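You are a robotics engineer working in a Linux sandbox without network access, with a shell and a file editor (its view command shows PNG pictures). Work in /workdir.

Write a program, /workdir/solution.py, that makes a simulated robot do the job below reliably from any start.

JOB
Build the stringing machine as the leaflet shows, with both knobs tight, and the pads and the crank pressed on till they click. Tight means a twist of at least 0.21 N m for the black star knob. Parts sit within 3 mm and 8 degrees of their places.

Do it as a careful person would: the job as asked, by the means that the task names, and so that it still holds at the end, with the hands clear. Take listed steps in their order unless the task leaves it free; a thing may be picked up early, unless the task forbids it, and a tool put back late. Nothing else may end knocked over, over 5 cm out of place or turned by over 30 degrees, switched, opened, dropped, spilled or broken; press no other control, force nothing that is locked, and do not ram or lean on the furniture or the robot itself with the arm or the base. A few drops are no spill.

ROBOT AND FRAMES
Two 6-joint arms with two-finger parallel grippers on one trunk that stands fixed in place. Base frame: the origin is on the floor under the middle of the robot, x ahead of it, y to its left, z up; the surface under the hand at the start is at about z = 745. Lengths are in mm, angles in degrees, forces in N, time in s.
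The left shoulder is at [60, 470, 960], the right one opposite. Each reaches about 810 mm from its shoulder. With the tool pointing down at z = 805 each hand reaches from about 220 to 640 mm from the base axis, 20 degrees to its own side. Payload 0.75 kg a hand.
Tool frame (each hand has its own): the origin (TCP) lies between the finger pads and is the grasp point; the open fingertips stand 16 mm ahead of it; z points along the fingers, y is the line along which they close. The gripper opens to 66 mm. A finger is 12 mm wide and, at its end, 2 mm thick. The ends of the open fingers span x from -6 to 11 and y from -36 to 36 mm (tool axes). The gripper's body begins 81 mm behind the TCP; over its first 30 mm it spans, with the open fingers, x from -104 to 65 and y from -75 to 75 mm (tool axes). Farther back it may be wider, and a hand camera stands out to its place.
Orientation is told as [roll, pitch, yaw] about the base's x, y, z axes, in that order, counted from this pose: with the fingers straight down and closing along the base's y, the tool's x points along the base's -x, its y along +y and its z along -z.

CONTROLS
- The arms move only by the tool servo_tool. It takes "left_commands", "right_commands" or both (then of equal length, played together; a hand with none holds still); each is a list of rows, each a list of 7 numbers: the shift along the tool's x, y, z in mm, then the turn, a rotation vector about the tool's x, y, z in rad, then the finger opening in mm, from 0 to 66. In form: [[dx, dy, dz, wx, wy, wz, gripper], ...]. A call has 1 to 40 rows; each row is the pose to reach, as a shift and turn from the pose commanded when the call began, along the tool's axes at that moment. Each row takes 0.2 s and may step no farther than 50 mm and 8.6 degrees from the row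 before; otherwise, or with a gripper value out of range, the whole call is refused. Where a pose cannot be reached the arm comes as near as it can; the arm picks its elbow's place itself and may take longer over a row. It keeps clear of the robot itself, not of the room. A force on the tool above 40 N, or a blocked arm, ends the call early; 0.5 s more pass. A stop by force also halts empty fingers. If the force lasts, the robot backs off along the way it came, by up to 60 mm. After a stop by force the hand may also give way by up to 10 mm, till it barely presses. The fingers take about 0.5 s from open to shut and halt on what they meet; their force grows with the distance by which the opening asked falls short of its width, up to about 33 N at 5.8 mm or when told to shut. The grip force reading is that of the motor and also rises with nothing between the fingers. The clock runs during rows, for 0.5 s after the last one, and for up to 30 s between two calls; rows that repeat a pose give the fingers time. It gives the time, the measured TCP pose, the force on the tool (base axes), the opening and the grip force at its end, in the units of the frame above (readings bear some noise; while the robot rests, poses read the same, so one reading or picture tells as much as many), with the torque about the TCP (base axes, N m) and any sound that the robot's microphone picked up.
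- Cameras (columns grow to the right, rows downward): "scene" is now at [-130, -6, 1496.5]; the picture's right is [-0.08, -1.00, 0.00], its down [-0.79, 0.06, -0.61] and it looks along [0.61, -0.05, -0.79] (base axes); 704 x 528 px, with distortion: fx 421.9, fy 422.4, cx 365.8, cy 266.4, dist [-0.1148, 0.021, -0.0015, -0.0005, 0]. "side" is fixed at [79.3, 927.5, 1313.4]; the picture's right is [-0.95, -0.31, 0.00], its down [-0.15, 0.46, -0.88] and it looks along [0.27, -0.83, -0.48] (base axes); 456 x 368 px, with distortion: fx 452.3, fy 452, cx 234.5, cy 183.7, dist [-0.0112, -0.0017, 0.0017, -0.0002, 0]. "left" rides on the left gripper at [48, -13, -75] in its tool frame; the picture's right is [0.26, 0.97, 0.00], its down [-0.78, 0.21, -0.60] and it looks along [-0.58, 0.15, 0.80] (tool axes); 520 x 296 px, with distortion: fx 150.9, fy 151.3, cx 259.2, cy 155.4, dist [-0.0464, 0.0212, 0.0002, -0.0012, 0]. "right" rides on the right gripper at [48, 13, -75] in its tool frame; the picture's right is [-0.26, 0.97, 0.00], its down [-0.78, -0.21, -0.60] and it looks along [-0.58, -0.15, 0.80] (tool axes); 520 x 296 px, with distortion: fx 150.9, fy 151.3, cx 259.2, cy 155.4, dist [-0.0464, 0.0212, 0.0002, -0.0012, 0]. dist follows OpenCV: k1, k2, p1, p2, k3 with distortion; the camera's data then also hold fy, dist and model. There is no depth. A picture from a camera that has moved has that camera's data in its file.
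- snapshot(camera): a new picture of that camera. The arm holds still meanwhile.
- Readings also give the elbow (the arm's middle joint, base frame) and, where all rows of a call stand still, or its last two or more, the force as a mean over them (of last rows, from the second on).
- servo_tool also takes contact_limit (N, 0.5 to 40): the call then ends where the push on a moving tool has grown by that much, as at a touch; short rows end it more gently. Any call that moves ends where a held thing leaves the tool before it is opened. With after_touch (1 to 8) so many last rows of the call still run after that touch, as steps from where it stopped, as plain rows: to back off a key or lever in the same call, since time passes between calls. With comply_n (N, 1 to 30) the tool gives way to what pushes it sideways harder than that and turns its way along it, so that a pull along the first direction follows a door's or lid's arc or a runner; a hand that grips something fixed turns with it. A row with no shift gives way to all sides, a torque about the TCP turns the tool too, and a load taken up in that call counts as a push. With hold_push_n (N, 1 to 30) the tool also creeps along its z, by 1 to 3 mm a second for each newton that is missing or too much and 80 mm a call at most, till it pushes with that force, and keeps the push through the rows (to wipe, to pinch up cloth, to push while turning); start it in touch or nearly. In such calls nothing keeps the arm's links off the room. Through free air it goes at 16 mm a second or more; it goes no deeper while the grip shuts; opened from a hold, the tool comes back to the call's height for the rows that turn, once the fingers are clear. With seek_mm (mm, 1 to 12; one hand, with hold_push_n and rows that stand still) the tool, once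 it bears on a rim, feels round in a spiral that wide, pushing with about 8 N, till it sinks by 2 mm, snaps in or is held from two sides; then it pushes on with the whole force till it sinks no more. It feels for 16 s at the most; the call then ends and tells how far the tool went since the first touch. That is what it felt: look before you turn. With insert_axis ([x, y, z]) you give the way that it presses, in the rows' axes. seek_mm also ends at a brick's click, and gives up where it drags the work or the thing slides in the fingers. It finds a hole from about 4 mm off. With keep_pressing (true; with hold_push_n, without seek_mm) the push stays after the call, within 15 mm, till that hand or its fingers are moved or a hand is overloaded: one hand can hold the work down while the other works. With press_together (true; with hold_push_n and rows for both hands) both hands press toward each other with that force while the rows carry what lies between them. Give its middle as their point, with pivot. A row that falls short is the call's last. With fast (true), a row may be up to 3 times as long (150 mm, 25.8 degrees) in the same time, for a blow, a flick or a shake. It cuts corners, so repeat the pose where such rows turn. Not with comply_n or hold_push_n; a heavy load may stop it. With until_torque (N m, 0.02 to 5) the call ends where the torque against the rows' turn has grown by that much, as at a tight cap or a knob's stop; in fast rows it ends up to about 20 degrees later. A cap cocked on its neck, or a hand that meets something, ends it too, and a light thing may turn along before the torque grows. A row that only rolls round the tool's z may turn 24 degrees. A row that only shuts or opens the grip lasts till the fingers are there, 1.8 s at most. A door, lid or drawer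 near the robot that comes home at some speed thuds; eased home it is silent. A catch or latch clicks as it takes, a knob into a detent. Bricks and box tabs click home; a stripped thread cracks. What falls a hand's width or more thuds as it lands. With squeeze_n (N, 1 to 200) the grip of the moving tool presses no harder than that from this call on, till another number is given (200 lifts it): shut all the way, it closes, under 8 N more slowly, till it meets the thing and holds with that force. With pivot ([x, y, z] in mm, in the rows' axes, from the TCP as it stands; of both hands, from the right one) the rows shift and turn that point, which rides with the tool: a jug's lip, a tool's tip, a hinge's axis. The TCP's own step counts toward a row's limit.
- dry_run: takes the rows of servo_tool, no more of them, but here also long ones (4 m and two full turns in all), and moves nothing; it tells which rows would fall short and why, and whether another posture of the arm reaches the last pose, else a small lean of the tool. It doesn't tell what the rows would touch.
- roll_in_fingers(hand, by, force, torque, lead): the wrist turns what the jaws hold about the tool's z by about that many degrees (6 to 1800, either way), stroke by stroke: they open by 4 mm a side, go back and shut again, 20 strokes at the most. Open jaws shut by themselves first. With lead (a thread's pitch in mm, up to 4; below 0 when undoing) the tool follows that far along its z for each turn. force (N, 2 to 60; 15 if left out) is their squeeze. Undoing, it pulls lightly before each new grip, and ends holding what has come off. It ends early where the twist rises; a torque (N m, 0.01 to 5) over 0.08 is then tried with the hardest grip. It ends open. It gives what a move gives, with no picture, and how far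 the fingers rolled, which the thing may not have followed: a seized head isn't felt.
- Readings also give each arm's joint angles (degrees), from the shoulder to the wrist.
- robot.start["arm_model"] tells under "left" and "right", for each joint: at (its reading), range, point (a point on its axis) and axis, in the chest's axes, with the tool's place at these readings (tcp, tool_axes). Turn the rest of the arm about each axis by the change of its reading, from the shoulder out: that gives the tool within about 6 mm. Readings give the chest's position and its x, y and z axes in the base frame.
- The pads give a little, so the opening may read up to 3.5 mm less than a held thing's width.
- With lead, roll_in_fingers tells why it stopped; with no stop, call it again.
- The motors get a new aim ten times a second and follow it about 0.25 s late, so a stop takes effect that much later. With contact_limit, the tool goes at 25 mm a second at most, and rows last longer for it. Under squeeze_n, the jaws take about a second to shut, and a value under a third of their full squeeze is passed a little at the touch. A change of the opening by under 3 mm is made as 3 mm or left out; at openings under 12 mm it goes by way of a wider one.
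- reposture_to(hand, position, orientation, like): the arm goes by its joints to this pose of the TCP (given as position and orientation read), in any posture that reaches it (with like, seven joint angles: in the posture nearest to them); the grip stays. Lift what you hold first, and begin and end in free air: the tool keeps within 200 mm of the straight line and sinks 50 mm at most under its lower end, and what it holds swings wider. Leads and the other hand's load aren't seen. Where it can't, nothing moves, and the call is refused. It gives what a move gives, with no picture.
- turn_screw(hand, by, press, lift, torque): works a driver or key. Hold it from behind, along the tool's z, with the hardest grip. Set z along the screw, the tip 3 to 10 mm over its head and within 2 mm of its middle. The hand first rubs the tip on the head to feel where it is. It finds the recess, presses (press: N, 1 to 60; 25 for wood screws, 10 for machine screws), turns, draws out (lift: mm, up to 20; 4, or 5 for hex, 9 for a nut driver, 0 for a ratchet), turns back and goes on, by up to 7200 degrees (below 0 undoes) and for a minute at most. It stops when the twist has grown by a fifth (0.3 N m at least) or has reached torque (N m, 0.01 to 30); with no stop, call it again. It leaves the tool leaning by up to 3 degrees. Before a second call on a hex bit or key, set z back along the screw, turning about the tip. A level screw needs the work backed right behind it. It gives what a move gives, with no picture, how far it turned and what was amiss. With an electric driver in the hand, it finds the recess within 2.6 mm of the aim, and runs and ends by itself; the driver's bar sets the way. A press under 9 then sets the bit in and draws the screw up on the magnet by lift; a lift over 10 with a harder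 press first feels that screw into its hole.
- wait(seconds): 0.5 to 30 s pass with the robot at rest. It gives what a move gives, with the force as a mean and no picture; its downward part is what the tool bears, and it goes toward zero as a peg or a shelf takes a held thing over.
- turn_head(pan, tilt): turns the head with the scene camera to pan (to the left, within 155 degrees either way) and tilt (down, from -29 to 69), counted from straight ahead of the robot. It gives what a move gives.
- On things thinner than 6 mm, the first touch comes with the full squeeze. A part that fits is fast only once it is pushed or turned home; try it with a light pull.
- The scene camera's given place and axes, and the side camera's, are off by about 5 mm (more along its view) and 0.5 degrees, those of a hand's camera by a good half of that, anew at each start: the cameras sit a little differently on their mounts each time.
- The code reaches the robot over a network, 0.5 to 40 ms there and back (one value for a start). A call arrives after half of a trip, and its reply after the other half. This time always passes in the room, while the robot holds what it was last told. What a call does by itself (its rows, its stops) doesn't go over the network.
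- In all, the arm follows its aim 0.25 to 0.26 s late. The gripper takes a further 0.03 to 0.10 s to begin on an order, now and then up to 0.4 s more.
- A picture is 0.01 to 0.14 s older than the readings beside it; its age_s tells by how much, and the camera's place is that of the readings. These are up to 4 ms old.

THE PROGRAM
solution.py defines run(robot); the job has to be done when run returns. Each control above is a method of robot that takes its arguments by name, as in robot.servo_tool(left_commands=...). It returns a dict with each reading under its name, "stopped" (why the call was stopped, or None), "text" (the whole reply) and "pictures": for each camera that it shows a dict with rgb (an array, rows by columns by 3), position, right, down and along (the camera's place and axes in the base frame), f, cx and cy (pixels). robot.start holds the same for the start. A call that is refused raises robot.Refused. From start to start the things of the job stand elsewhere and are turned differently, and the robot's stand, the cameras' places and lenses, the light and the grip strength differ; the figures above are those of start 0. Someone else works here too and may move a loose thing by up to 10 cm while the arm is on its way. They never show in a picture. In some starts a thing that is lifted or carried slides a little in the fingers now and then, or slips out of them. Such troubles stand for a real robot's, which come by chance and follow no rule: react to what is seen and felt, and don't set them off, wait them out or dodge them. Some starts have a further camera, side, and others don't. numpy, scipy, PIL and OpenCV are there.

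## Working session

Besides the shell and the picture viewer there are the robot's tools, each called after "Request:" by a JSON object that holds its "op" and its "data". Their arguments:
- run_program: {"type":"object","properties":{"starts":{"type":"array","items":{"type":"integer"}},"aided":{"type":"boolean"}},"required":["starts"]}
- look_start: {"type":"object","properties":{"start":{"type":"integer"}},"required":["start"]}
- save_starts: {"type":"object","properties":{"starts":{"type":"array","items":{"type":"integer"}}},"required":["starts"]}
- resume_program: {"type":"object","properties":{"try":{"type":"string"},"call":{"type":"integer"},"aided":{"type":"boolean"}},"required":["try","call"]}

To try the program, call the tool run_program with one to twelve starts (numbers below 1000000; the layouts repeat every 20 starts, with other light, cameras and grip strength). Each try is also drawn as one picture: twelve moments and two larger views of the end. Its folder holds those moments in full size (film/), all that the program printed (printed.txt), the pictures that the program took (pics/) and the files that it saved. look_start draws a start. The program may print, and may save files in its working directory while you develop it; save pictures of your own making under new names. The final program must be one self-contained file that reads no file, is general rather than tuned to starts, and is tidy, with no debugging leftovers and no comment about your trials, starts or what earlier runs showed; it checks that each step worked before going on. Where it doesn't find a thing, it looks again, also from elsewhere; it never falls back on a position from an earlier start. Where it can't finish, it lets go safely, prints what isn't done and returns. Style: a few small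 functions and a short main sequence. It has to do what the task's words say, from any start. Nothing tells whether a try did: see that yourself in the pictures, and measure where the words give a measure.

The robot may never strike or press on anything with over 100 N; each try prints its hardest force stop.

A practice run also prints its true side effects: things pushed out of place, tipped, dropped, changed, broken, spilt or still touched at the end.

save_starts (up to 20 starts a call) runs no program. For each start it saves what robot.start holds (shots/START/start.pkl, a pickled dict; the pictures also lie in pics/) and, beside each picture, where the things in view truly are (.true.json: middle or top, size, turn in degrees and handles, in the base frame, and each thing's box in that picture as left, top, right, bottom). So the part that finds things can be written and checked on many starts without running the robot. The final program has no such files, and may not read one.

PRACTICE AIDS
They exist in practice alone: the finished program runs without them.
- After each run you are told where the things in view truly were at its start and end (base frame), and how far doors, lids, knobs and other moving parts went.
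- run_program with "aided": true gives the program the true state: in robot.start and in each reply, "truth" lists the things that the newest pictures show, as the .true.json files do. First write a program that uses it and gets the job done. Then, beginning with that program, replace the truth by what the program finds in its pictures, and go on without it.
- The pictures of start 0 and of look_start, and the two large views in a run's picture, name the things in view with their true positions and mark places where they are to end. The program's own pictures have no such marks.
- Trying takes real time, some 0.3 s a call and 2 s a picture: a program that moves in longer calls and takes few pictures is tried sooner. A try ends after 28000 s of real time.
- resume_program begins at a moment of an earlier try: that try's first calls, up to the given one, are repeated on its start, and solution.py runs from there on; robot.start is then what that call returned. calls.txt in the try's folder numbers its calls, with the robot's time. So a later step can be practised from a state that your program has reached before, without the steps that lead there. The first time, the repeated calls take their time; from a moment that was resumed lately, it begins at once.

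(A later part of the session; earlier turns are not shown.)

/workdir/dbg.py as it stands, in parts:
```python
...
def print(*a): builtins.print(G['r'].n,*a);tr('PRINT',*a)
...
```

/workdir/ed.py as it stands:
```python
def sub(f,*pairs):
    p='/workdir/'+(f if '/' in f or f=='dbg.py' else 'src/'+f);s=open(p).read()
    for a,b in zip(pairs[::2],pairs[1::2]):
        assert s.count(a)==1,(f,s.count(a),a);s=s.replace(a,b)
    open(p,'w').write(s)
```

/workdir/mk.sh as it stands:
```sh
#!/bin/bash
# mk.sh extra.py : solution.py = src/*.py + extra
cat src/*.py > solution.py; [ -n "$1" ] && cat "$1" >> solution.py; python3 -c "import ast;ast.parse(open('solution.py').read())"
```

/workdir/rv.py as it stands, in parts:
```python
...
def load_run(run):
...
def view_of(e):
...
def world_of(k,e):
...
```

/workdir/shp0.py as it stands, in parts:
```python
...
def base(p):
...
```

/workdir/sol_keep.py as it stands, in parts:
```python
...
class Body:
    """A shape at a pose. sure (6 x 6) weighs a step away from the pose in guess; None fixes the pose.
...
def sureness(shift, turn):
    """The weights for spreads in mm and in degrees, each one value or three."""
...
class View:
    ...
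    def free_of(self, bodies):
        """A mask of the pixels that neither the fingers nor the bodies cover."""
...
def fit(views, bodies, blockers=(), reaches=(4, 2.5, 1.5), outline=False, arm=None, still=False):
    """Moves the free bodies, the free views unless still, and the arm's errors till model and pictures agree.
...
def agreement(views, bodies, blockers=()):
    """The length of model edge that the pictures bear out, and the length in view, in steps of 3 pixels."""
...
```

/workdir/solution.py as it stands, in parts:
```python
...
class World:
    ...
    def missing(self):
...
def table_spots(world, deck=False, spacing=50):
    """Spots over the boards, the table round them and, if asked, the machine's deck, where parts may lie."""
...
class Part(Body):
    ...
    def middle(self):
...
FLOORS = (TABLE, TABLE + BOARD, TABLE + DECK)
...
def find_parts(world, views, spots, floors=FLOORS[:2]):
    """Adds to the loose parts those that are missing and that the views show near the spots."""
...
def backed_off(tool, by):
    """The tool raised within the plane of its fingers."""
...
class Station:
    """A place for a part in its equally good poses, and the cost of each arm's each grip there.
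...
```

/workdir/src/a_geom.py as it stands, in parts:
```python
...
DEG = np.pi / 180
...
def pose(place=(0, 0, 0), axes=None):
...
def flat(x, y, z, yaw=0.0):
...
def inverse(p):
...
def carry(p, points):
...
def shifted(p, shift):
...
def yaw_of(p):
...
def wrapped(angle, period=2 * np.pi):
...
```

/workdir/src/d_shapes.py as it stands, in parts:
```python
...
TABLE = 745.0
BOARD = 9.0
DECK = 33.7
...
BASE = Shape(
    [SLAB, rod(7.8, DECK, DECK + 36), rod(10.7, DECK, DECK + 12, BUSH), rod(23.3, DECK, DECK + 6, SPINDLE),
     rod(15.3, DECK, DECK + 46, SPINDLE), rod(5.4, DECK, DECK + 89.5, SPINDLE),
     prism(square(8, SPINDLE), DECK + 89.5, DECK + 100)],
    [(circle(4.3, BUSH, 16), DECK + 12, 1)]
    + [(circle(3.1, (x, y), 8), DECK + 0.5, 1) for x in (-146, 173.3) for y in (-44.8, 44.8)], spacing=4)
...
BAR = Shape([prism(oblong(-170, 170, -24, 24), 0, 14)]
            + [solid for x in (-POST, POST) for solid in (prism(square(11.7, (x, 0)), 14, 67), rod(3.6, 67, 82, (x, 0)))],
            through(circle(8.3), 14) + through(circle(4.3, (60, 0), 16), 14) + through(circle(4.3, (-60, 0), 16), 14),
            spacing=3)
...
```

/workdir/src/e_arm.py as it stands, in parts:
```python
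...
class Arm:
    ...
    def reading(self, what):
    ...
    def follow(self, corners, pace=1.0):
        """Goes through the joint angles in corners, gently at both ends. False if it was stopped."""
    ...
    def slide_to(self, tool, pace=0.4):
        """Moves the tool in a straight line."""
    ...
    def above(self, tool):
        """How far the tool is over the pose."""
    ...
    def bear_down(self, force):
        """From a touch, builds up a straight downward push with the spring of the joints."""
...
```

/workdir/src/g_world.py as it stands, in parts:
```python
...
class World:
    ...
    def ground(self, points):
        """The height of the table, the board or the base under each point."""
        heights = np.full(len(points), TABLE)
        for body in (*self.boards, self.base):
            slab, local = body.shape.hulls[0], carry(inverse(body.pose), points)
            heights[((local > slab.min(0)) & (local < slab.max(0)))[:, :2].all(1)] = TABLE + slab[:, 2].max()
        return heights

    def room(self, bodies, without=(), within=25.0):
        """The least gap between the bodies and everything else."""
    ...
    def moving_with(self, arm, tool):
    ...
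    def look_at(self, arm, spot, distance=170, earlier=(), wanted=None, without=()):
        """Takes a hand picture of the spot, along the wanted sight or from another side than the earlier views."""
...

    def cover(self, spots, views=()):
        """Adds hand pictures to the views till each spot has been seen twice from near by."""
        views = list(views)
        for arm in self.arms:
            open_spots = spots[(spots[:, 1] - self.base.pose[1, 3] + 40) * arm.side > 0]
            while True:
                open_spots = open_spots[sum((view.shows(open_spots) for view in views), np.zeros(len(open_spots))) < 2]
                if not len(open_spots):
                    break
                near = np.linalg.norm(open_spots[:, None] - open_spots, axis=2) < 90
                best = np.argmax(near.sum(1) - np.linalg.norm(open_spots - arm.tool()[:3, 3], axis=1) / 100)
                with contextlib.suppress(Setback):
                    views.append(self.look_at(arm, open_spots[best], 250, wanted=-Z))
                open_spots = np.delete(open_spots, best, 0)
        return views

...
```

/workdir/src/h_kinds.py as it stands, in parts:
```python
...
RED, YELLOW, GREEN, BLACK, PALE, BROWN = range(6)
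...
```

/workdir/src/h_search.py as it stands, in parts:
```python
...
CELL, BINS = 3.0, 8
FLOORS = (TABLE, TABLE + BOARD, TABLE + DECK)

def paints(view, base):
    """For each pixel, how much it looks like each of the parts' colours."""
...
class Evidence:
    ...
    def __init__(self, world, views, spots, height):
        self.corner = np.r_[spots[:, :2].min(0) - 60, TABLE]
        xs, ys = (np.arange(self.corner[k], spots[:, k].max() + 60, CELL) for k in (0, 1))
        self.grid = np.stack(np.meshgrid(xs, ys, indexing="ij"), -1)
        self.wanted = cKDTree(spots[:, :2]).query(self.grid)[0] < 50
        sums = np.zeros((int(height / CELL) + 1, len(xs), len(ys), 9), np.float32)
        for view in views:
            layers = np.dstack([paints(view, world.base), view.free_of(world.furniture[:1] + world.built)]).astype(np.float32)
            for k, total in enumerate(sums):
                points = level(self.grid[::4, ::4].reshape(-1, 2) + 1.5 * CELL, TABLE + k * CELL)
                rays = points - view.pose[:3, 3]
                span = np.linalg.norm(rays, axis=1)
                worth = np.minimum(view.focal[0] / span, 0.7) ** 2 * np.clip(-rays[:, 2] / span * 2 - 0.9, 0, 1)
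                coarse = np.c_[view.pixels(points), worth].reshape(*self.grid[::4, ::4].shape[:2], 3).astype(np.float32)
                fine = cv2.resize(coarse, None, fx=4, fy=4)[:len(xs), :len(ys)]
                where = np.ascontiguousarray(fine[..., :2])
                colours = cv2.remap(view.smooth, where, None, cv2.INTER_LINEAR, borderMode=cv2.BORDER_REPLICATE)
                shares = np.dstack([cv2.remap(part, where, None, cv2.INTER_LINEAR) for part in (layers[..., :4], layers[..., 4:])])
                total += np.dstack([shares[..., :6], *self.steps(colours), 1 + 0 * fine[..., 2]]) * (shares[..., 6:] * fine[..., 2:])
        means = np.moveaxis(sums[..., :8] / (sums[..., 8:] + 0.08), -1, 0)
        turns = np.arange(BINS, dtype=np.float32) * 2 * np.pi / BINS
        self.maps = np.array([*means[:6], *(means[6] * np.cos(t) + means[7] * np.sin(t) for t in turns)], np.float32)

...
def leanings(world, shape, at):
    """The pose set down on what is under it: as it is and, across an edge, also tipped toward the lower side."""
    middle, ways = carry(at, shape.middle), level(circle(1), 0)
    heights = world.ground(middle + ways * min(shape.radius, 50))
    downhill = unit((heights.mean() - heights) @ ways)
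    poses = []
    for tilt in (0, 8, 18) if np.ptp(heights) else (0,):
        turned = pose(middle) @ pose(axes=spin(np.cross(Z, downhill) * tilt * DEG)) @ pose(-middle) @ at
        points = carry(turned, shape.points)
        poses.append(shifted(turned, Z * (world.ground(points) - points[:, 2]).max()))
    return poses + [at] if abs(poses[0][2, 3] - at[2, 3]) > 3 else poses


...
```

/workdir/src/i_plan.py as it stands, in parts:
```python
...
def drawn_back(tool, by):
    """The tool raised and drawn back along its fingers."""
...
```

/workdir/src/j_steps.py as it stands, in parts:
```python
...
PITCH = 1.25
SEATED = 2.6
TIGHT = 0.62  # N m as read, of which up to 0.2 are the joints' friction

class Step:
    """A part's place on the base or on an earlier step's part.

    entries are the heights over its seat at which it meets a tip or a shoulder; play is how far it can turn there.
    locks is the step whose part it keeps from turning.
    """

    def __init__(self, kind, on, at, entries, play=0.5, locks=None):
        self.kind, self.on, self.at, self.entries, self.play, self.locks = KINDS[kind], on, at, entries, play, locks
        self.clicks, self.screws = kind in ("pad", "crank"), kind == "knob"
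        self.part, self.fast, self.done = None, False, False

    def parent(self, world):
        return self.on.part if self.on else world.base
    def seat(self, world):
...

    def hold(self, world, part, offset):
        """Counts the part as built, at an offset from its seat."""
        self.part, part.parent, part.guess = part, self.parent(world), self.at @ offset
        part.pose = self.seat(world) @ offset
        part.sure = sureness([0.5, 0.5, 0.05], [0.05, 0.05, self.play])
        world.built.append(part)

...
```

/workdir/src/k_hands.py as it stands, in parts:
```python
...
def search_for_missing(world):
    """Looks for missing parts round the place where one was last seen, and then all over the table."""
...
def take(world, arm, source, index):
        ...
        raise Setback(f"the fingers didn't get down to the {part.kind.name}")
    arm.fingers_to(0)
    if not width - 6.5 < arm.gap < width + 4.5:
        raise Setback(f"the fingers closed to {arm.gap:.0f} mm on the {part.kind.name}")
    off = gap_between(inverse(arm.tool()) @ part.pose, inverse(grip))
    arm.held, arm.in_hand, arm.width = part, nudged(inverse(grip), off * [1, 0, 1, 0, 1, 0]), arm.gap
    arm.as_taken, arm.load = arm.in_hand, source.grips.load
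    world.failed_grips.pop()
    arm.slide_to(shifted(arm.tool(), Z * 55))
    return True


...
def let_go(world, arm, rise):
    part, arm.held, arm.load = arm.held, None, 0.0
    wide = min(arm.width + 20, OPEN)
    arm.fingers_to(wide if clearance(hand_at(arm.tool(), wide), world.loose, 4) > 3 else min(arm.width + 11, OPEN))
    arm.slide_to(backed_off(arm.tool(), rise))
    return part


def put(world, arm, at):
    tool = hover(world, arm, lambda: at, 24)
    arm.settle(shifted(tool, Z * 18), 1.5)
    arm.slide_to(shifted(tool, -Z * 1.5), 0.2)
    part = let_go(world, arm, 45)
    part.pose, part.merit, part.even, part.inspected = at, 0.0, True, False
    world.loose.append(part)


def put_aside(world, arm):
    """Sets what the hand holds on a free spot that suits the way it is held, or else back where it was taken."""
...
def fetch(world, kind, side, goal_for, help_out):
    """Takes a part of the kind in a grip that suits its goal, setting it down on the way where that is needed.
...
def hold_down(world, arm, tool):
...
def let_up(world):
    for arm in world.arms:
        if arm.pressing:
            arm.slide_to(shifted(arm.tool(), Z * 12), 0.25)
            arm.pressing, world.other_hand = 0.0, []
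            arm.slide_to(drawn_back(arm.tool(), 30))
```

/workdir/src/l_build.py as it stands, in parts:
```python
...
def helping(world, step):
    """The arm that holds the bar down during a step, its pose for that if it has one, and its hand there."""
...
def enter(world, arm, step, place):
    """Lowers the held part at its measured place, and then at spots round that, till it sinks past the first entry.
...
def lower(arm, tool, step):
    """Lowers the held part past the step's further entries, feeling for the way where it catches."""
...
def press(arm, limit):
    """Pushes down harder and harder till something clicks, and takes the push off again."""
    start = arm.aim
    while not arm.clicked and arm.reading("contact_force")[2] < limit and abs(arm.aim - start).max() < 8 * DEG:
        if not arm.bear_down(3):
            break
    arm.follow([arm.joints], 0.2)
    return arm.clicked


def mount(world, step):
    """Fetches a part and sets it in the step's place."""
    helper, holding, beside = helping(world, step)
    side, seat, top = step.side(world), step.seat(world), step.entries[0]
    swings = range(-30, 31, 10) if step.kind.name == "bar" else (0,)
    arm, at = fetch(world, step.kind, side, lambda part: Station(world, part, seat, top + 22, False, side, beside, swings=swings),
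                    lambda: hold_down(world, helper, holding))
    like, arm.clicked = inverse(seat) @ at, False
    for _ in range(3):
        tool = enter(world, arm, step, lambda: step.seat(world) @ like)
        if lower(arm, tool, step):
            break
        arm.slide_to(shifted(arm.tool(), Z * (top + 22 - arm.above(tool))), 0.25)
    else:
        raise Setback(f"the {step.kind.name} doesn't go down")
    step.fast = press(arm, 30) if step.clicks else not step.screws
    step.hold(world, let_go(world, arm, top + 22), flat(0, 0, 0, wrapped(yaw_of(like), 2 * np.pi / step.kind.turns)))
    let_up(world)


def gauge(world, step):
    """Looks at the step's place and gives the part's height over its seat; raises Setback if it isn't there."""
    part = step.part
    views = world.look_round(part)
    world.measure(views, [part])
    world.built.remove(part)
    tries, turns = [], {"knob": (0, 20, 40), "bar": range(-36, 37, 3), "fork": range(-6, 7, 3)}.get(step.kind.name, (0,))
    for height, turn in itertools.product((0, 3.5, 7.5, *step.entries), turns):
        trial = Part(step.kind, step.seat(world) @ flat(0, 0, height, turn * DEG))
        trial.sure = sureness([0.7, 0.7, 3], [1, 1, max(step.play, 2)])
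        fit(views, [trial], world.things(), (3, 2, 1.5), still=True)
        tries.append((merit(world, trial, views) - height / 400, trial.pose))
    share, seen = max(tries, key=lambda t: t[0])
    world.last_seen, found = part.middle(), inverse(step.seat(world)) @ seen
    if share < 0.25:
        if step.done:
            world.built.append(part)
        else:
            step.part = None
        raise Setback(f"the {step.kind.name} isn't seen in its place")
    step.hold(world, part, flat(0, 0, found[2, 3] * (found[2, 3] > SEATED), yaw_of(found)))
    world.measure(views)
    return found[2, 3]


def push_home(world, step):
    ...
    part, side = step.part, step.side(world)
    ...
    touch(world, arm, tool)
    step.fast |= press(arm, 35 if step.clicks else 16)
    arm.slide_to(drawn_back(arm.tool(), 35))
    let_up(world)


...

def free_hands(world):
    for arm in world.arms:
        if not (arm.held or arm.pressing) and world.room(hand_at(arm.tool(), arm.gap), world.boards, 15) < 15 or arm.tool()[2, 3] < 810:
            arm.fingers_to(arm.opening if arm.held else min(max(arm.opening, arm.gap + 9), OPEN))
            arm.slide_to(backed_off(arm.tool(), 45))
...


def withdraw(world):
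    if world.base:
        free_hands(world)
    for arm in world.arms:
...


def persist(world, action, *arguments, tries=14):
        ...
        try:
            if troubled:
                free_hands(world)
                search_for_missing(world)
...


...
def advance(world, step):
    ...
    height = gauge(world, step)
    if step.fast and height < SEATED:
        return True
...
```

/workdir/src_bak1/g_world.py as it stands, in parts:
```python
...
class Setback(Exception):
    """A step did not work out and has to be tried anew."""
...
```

```bash
cd /workdir && rm -rf src_bak6 && cp -r src src_bak6 && cat > e1.py <<'E'
from ed import sub
sub('j_steps.py','''SEATED = 2.6
''','',
'''    locks is the step whose part it keeps from turning.
''','''    locks is the step whose part it keeps from turning. Up to the height in low it counts as seated; glare makes
    a pale part look nearer than it is.
''',
'''        self.part, self.fast, self.done = None, False, False
''','''        self.low = 5.5 if self.kind.colour == PALE else 2.6
        self.part, self.fast, self.done = None, False, False
''',
'''    def hold(self''','''    def mouth(self, world):
        """The place over which the part starts down: its seat, or for the pin the hole in the bar."""
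        return self.locks.part.pose @ inverse(self.locks.at) @ self.at if self.kind.name == "pin" else self.seat(world)

    def hold(self''')
sub('l_build.py','''    """Pushes down harder and harder till something clicks, and takes the push off again."""
    start = arm.aim
    while not arm.clicked and arm.reading("contact_force")[2] < limit and abs(arm.aim - start).max() < 8 * DEG:
        if not arm.bear_down(3):
            break
    arm.follow([arm.joints], 0.2)
    return arm.clicked
''','''    """Pushes down harder and harder till something clicks, and takes the push off again. Tells if it got to the limit."""
    start = arm.aim
    while not arm.clicked and arm.reading("contact_force")[2] < limit and abs(arm.aim - start).max() < 8 * DEG:
        if not arm.bear_down(3):
            break
    borne = arm.reading("contact_force")[2] >= limit
    arm.follow([arm.joints], 0.2)
    return borne
''',
'''        tool = enter(world, arm, step, lambda: step.seat(world) @ like)
        if lower(arm, tool, step):
            break
        arm.slide_to(shifted(arm.tool(), Z * (top + 22 - arm.above(tool))), 0.25)
''','''        tool = enter(world, arm, step, lambda: step.mouth(world) @ like)
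        aside = (step.seat(world) - step.mouth(world))[:3, 3] * (1 - Z)
        if np.linalg.norm(aside) > 0.5:
            arm.slide_to(shifted(arm.tool(), aside), 0.15)
        tool = shifted(tool, aside)
        if lower(arm, tool, step) or not draw_out(arm, top + 22 - arm.above(tool)):
            break
''',
'''    step.fast = press(arm, 30) if step.clicks else not step.screws
    step.hold(world, let_go(world, arm, top + 22), flat(0, 0, 0, wrapped(yaw_of(like), 2 * np.pi / step.kind.turns)))
''','''    if step.clicks:
        press(arm, 30)
    step.hold(world, let_go(world, arm, top + 22), flat(0, 0, 0, wrapped(yaw_of(like), 2 * np.pi / step.kind.turns)))
    step.fast = arm.clicked if step.clicks else not step.screws
''',
'found[2, 3] > SEATED','found[2, 3] > step.low',
'''    step.fast |= press(arm, 35 if step.clicks else 16)
    arm.slide_to(drawn_back(arm.tool(), 35))
''','''    borne = press(arm, 33 if step.clicks else 16)
    arm.slide_to(drawn_back(arm.tool(), 35))
    step.fast |= borne or arm.clicked
''',
'height < SEATED','height < step.low',
'''    for arm in world.arms:
        if not (arm.held or arm.pressing) and''','''    for arm in world.arms:
        if arm.held and world.room(world.moving_with(arm, arm.tool()), (), 4) < 4 and not draw_out(arm, 50):
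            arm.held, arm.load = None, 0.0
        if not (arm.held or arm.pressing) and''',
'''                free_hands(world)
                search_for_missing(world)
''','''                free_hands(world)
                world.check_base()
                search_for_missing(world)
''')
sub('k_hands.py','''    arm.slide_to(shifted(arm.tool(), Z * 55))
    return True
''','''    if not arm.slide_to(shifted(arm.tool(), Z * 55)):
        raise Setback(f"the {part.kind.name} is stuck")
    return True


def draw_out(arm, rise):
    """Lifts the held part, gently at first. False if it is stuck."""
    start = arm.tool()
    arm.slide_to(shifted(start, Z * 18), 0.25)
    if arm.above(start) < 8:
        arm.follow([arm.joints], 0.2)
        return False
    return arm.slide_to(shifted(start, Z * rise), 0.25)
''')
sub('g_world.py','''        """The height of the table, the board or the base under each point."""
        heights = np.full(len(points), TABLE)
        for body in (*self.boards, self.base):
''','''        """The height of the table, the board, the base or the bar under each point."""
        heights = np.full(len(points), TABLE)
        for body in (*self.boards, self.base, *(part for part in self.built if part.shape is BAR)):
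''','= TABLE + slab[:, 2].max()','= body.pose[2, 3] + slab[:, 2].max()',
'''    def cover(self''','''    def check_base(self):
        """Looks whether the machine has been shifted, and follows it if so."""
        views, others = [], self.loose + self.built
        for arm in self.arms:
            with contextlib.suppress(Setback):
                views.append(self.look_at(arm, carry(self.base.pose, (50 - 130 * arm.side, 0, DECK)), 230, wanted=-Z))
        seen = Body(BASE, self.base.pose, sureness([8, 8, 0.05], [0.05, 0.05, 3]))
        fit(views, [seen], others, (8, 5, 3, 2, 1.5), still=True)
        clearer = agreement(views, [seen], others)[0] > 1.15 * agreement(views, [self.base], others)[0]
        if clearer and abs(carry(seen.pose - self.base.pose, BASE.corners)).max() > 2:
            step = seen.pose @ inverse(self.base.pose)
            for body in (self.base, *self.built):
                body.pose = step @ body.pose

    def cover(self''')
sub('h_search.py','FLOORS = (TABLE, TABLE + BOARD, TABLE + DECK)','FLOORS = (TABLE, TABLE + BOARD, TABLE + DECK, TABLE + DECK + 26)',
'''        for view in views:
            layers = np.dstack([paints(view, world.base), view.free_of(world.furniture[:1] + world.built)]).astype(np.float32)
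''','''        covers = world.furniture[:1] + [part for part in world.built if part.shape is not BAR]
        for view in views:
            layers = np.dstack([paints(view, world.base), view.free_of(covers)]).astype(np.float32)
''','for tilt in (0, 8, 18) if np.ptp(heights) else (0,):','for tilt in (0, 8, 18, 30)[:1 + 2 * (np.ptp(heights) > 0) + (np.ptp(heights) > 20)]:')
E
python e1.py && grep -n SEATED src/*.py; cat src/f_base.py | sed -n 1,200p; grep -n "def carry" -A6 src/a_geom.py
```

```text
# ---------------------------------------------------------------- the machine's base as a landmark


def blue_of(view):
    red, green, blue = np.moveaxis(view.smooth, 2, 0)
    return (blue > 1.12 * red + 2) & (blue > 1.04 * green)


def largest(mask):
    count, labels, stats, _ = cv2.connectedComponentsWithStats(mask.astype(np.uint8))
    return labels == 1 + stats[1:, cv2.CC_STAT_AREA].argmax() if count > 1 else mask


def find_base(view):
    """The base as a scene picture shows it, or None."""
    mask = largest(cv2.morphologyEx(blue_of(view).astype(np.uint8), cv2.MORPH_OPEN, np.ones((5, 5))))
    if mask.sum() < 500:
        return None
    spots = view.on_level(np.argwhere(mask)[::3, ::-1], TABLE + 25)[:, :2]
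    middle = spots.mean(0)
    way = np.linalg.eigh(np.cov(spots.T))[1][:, 1]
    tries = []
    for along in (way, -way):
        base = Body(BASE, flat(*(middle - 57 * along), TABLE, np.arctan2(along[1], along[0])),
                    sureness([20, 20, 0.01], [0.001, 0.001, 5]))
        fit([view], [base], reaches=(9, 6, 4, 2.5, 1.5))
        tries.append((np.divide(*agreement([view], [base])), base.pose))
    share, place = max(tries, key=lambda t: t[0])
    return Body(BASE, place) if share > 0.3 else None


def table_grey(view, base):
    """The table's colour in a picture, taken beside the base and beyond the boards."""
    spots = carry(base.pose, [(x, y, 0) for x in range(-150, 280, 15) for y in (-150, -120, -90, 90, 120, 150)]
                  + [(x, y, 0) for x in (-470, -440, 560, 590) for y in range(-160, 180, 15)])
    pixels = view.pixels(spots)
    seen = view.inside(pixels) & view.unhidden(spots, [base, *view.blockers])
    colours = view.colours(pixels[seen]) if seen.sum() > 5 else view.smooth.reshape(-1, 3)[::50]
    plain = colours[(colours[:, 0] < 1.45 * colours[:, 2]) & (colours[:, 2] < 1.1 * colours[:, 0]) & (colours[:, 1] > 60)]
    return np.median(plain if len(plain) else colours, axis=0)


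def wood_of(view, base):
    red, green, blue = np.moveaxis(view.smooth / table_grey(view, base), 2, 0)
    return (red > 1.45 * blue) & (red < 1.5 * green) & (red > 0.4)


def find_boards(view, base):
    """The two boards at the ends of the base, each anchored at its far inner corner."""
    wood = wood_of(view, base)
    pixels = np.argwhere(cv2.morphologyEx(wood.astype(np.uint8), cv2.MORPH_OPEN, np.ones((3, 3))))[:, ::-1]
    spots = view.on_level(pixels, TABLE + BOARD)[:, :2] - base.pose[:2, 3]
    boards = []
    for side, shape in BOARDS.items():
        near = (abs(spots[:, 0]) < 260) & (abs(spots[:, 1] - (300 if side > 0 else -410)) < 170)
        mask = np.zeros_like(wood)
        mask[pixels[near, 1], pixels[near, 0]] = True
        top = view.on_level(np.argwhere(largest(mask))[:, ::-1], TABLE + BOARD)
        if len(top) > 1000:
            yaw = wrapped(cv2.minAreaRect(top[:, :2].astype(np.float32))[2] * DEG, 90 * DEG)
            corner = np.percentile(top @ spin(Z * yaw) * [1, -side, 1], 99.5, axis=0)
            middle = spin(Z * yaw) @ ((corner - shape.corners.max(0)) * [1, -side, 0])
            boards.append(Body(shape, flat(*middle[:2], TABLE, yaw), sureness([10, 10, 0.01], [0.001, 0.001, 3])))
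    if boards:
        fit([view], boards, [base], (6, 4, 2.5, 1.5))
    return boards


def hand_axes(arm, spot, out=0.0, aside=0.0, roll=0.0):
    """Tool axes over a spot, the fingers leaning out from the shoulder and aside, rolled about them (degrees)."""
    away = spot - shoulder(arm.side)
    return (spin(Z * np.arctan2(away[1], away[0])) @ spin(np.array([aside, -out, 0]) * DEG)
            @ spin(Z * roll * DEG) @ POINTING_DOWN)


def looking(arm, spot, axes, distance):
    """The tool pose with these axes from which the hand camera sees the spot clear of the fingers."""
    sight = unit(np.array([-0.22, 0.06 * arm.side, 1]))
    return pose(spot - axes @ (sight * distance + camera_mount(arm.side)[:3, 3]), axes)


def leeway(joints):
    """How many degrees the joints have left before the ends of their useful ranges."""
    spare = np.minimum(joints / DEG - [-75, -85, 26, -125, 12, -168], [105, 66, 168, 125, 121, 168] - joints / DEG).min(-1)
    return np.minimum(spare, (wrist_place(joints)[0] - 100) / 4)


def in_reach(arm, tool):
    joints = arm.joints_to(tool)
    return joints if leeway(joints) > 2 else None


def parked(side):
    axes = spin(Z * side * 40 * DEG) @ POINTING_DOWN
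    return joints_for(side, pose((275, 650 * side, 1010), axes))


def calibration_views(arm, base, turn):
    """Hand pictures of the base and the nearer board from many sides."""
    near = np.array([-100, 0, DECK]) if arm.side > 0 else np.array([190, 0, DECK])
    views = []
    for along, across, out, aside, roll, distance in (
            (-190, 70, 15, 10, 90, 270), (-190, -60, -10, -15, 0, 260), (-170, -120, -5, 10, -110, 260),
            (-150, 60, 25, 15, -60, 270), (0, 0, 20, 20, -130, 260), (100, 0, 35, -15, -60, 250),
            (100, 0, 35, 10, 30, 240), (0, 0, 15, -20, 130, 250), (0, 0, 15, 0, 60, 290), (-60, -130, 5, 0, 0, 260)):
        spot = carry(base.pose, near + [arm.side * along, across, 0])
        tools = [looking(arm, spot, hand_axes(arm, spot, lean, aside, roll + turn), distance) for lean in range(out, 60, 5)]
        for joints in [j for j in (in_reach(arm, tool) for tool in tools) if j is not None][:1]:
            arm.follow([joints])
            views.append(arm.look())
    return views


def calibrate(arm, views, base, boards):
    """Fits the arm's errors, first to the blue and wooden patches and then to all edges. Tells how well the base fits."""
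    arm.errors, pictures = np.zeros(18), [view.smooth for view in views]
    for board in boards:
        board.pose = board.guess
    for view in views:
        arm.place_view(view)
        patches = np.dstack([wood_of(view, base), np.zeros(view.rgb.shape[:2]), blue_of(view)])
        view.smooth = cv2.GaussianBlur(patches.astype(np.float32) * 120, (0, 0), 1.0)
    slab = Body(Shape([SLAB], spacing=8), base.pose)
    fit(views, [slab] + [Body(board.shape, board.pose) for board in boards], (), (28, 20, 14), True, arm)
    fit(views, [slab, *boards], (), (20, 14, 14, 9, 6, 4), True, arm)
    for view, picture in zip(views, pictures):
        view.smooth = picture
    fit(views, [base, *boards], (), (5, 3.5, 2.5, 2, 1.5), arm=arm)
    return np.divide(*agreement(views, [base], boards))
44:def carry(p, points):
45-    return np.asarray(points, float) @ p[:3, :3].T + p[:3, 3]
46-
47-
48-def nudged(p, step):
49-    """The pose shifted by step[:3] and turned about its own origin by step[3:], in outer axes."""
50-    return pose(p[:3, 3] + step[:3], spin(step[3:]) @ p[:3, :3])
```

```bash
cd /workdir && cat > e2.py <<'E'
from ed import sub
s=open('src/l_build.py').read()
a,b=s.index('def mount('),s.index('def gauge(')
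s=s[:a]+'''def set_on(world, arm, step, like):
    """Brings the held part down on its place as far as it goes; like is its pose there."""
    for _ in range(3):
        tool = enter(world, arm, step, lambda: step.mouth(world) @ like)
        aside = (step.seat(world) - step.mouth(world))[:3, 3] * (1 - Z)
        if np.linalg.norm(aside) > 0.5:
            arm.slide_to(shifted(arm.tool(), aside), 0.15)
        if lower(arm, shifted(tool, aside), step) or not draw_out(arm, step.entries[0] + 22 - arm.above(tool)):
            return step.clicks and press(arm, 30)
    raise Setback(f"the {step.kind.name} doesn't go down")


def mount(world, step):
    """Fetches a part and sets it in the step's place. One that slips out right over it is looked for there."""
    helper, holding, beside = helping(world, step)
    side, seat, rise = step.side(world), step.seat(world), step.entries[0] + 22
    swings = range(-30, 31, 10) if step.kind.name == "bar" else (0,)
    arm, at = fetch(world, step.kind, side, lambda part: Station(world, part, seat, rise, False, side, beside, swings=swings),
                    lambda: hold_down(world, helper, holding))
    part, like, arm.clicked = arm.held, inverse(seat) @ at, False
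    try:
        set_on(world, arm, step, like)
    except Setback:
        if arm.held or np.linalg.norm((arm.tool() @ arm.in_hand - seat)[:2, 3]) > 15:
            raise
    let_go(world, arm, rise)
    step.hold(world, part, flat(0, 0, 0, wrapped(yaw_of(like), 2 * np.pi / step.kind.turns)))
    step.fast = arm.clicked if step.clicks else not step.screws
    let_up(world)


'''+s[b:]
open('src/l_build.py','w').write(s)
sub('l_build.py','''            arm.held, arm.load = None, 0.0
''','''            leave(world, arm, arm.tool() @ arm.in_hand)
''','''            if troubled:
''','''            if troubled and world.furniture:
''','''    if world.base:
        free_hands''','''    if world.furniture:
        free_hands''')
sub('k_hands.py','''    part, arm.held, arm.load = arm.held, None, 0.0
''','''    arm.held, arm.load = None, 0.0
''','''    arm.slide_to(backed_off(arm.tool(), rise))
    return part
''','''    arm.slide_to(backed_off(arm.tool(), rise))


def leave(world, arm, at):
    """Lets go of the held part, which then lies loose at the pose."""
    part = arm.held
    let_go(world, arm, 45)
    part.pose, part.merit, part.even, part.inspected = at, 0.0, True, False
    world.loose.append(part)
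''','''    part = let_go(world, arm, 45)
    part.pose, part.merit, part.even, part.inspected = at, 0.0, True, False
    world.loose.append(part)


def put_aside''','''    leave(world, arm, at)


def put_aside''')
E
python e2.py && ./mk.sh dbg.py && python -m pyflakes solution.py 2>&1 | head; cat > t26.py <<'E'
# replay a search offline on logged views
from rv import *
import time
k=load_run(sys.argv[1]);lo,hi=int(sys.argv[2]),int(sys.argv[3])
E=[e for e in k['views'] if lo<=e['n']<=hi and e['src']]
w=world_of(k,E[0]);views=[view_of(e) for e in E];spots=table_spots(w,True);c=np.array(eval(sys.argv[4]))
spots=spots[np.linalg.norm(spots[:,:2]-c,axis=1)<float(sys.argv[5])]
n=len(w.loose);t=time.time();print(w.missing()[0].name,len(views));find_parts(w,views,spots,FLOORS)
print(time.time()-t,[(p.kind.name,p.middle().round(),p.pose[:3,2].round(2),round(p.merit,2),p.even) for p in w.loose[n:]])
E
python t26.py 048_start70 275 290 "(567,240)" 130;python t26.py 048_start70 291 310 "(567,240)" 260
```

```text
python3.13: No module named pyflakes
fork 5
2.2677087783813477 []
fork 10
3.157356023788452 [('fork', array([426.,  93., 816.]), array([-0.,  0.,  1.]), np.float64(0.53), np.True_)]
```

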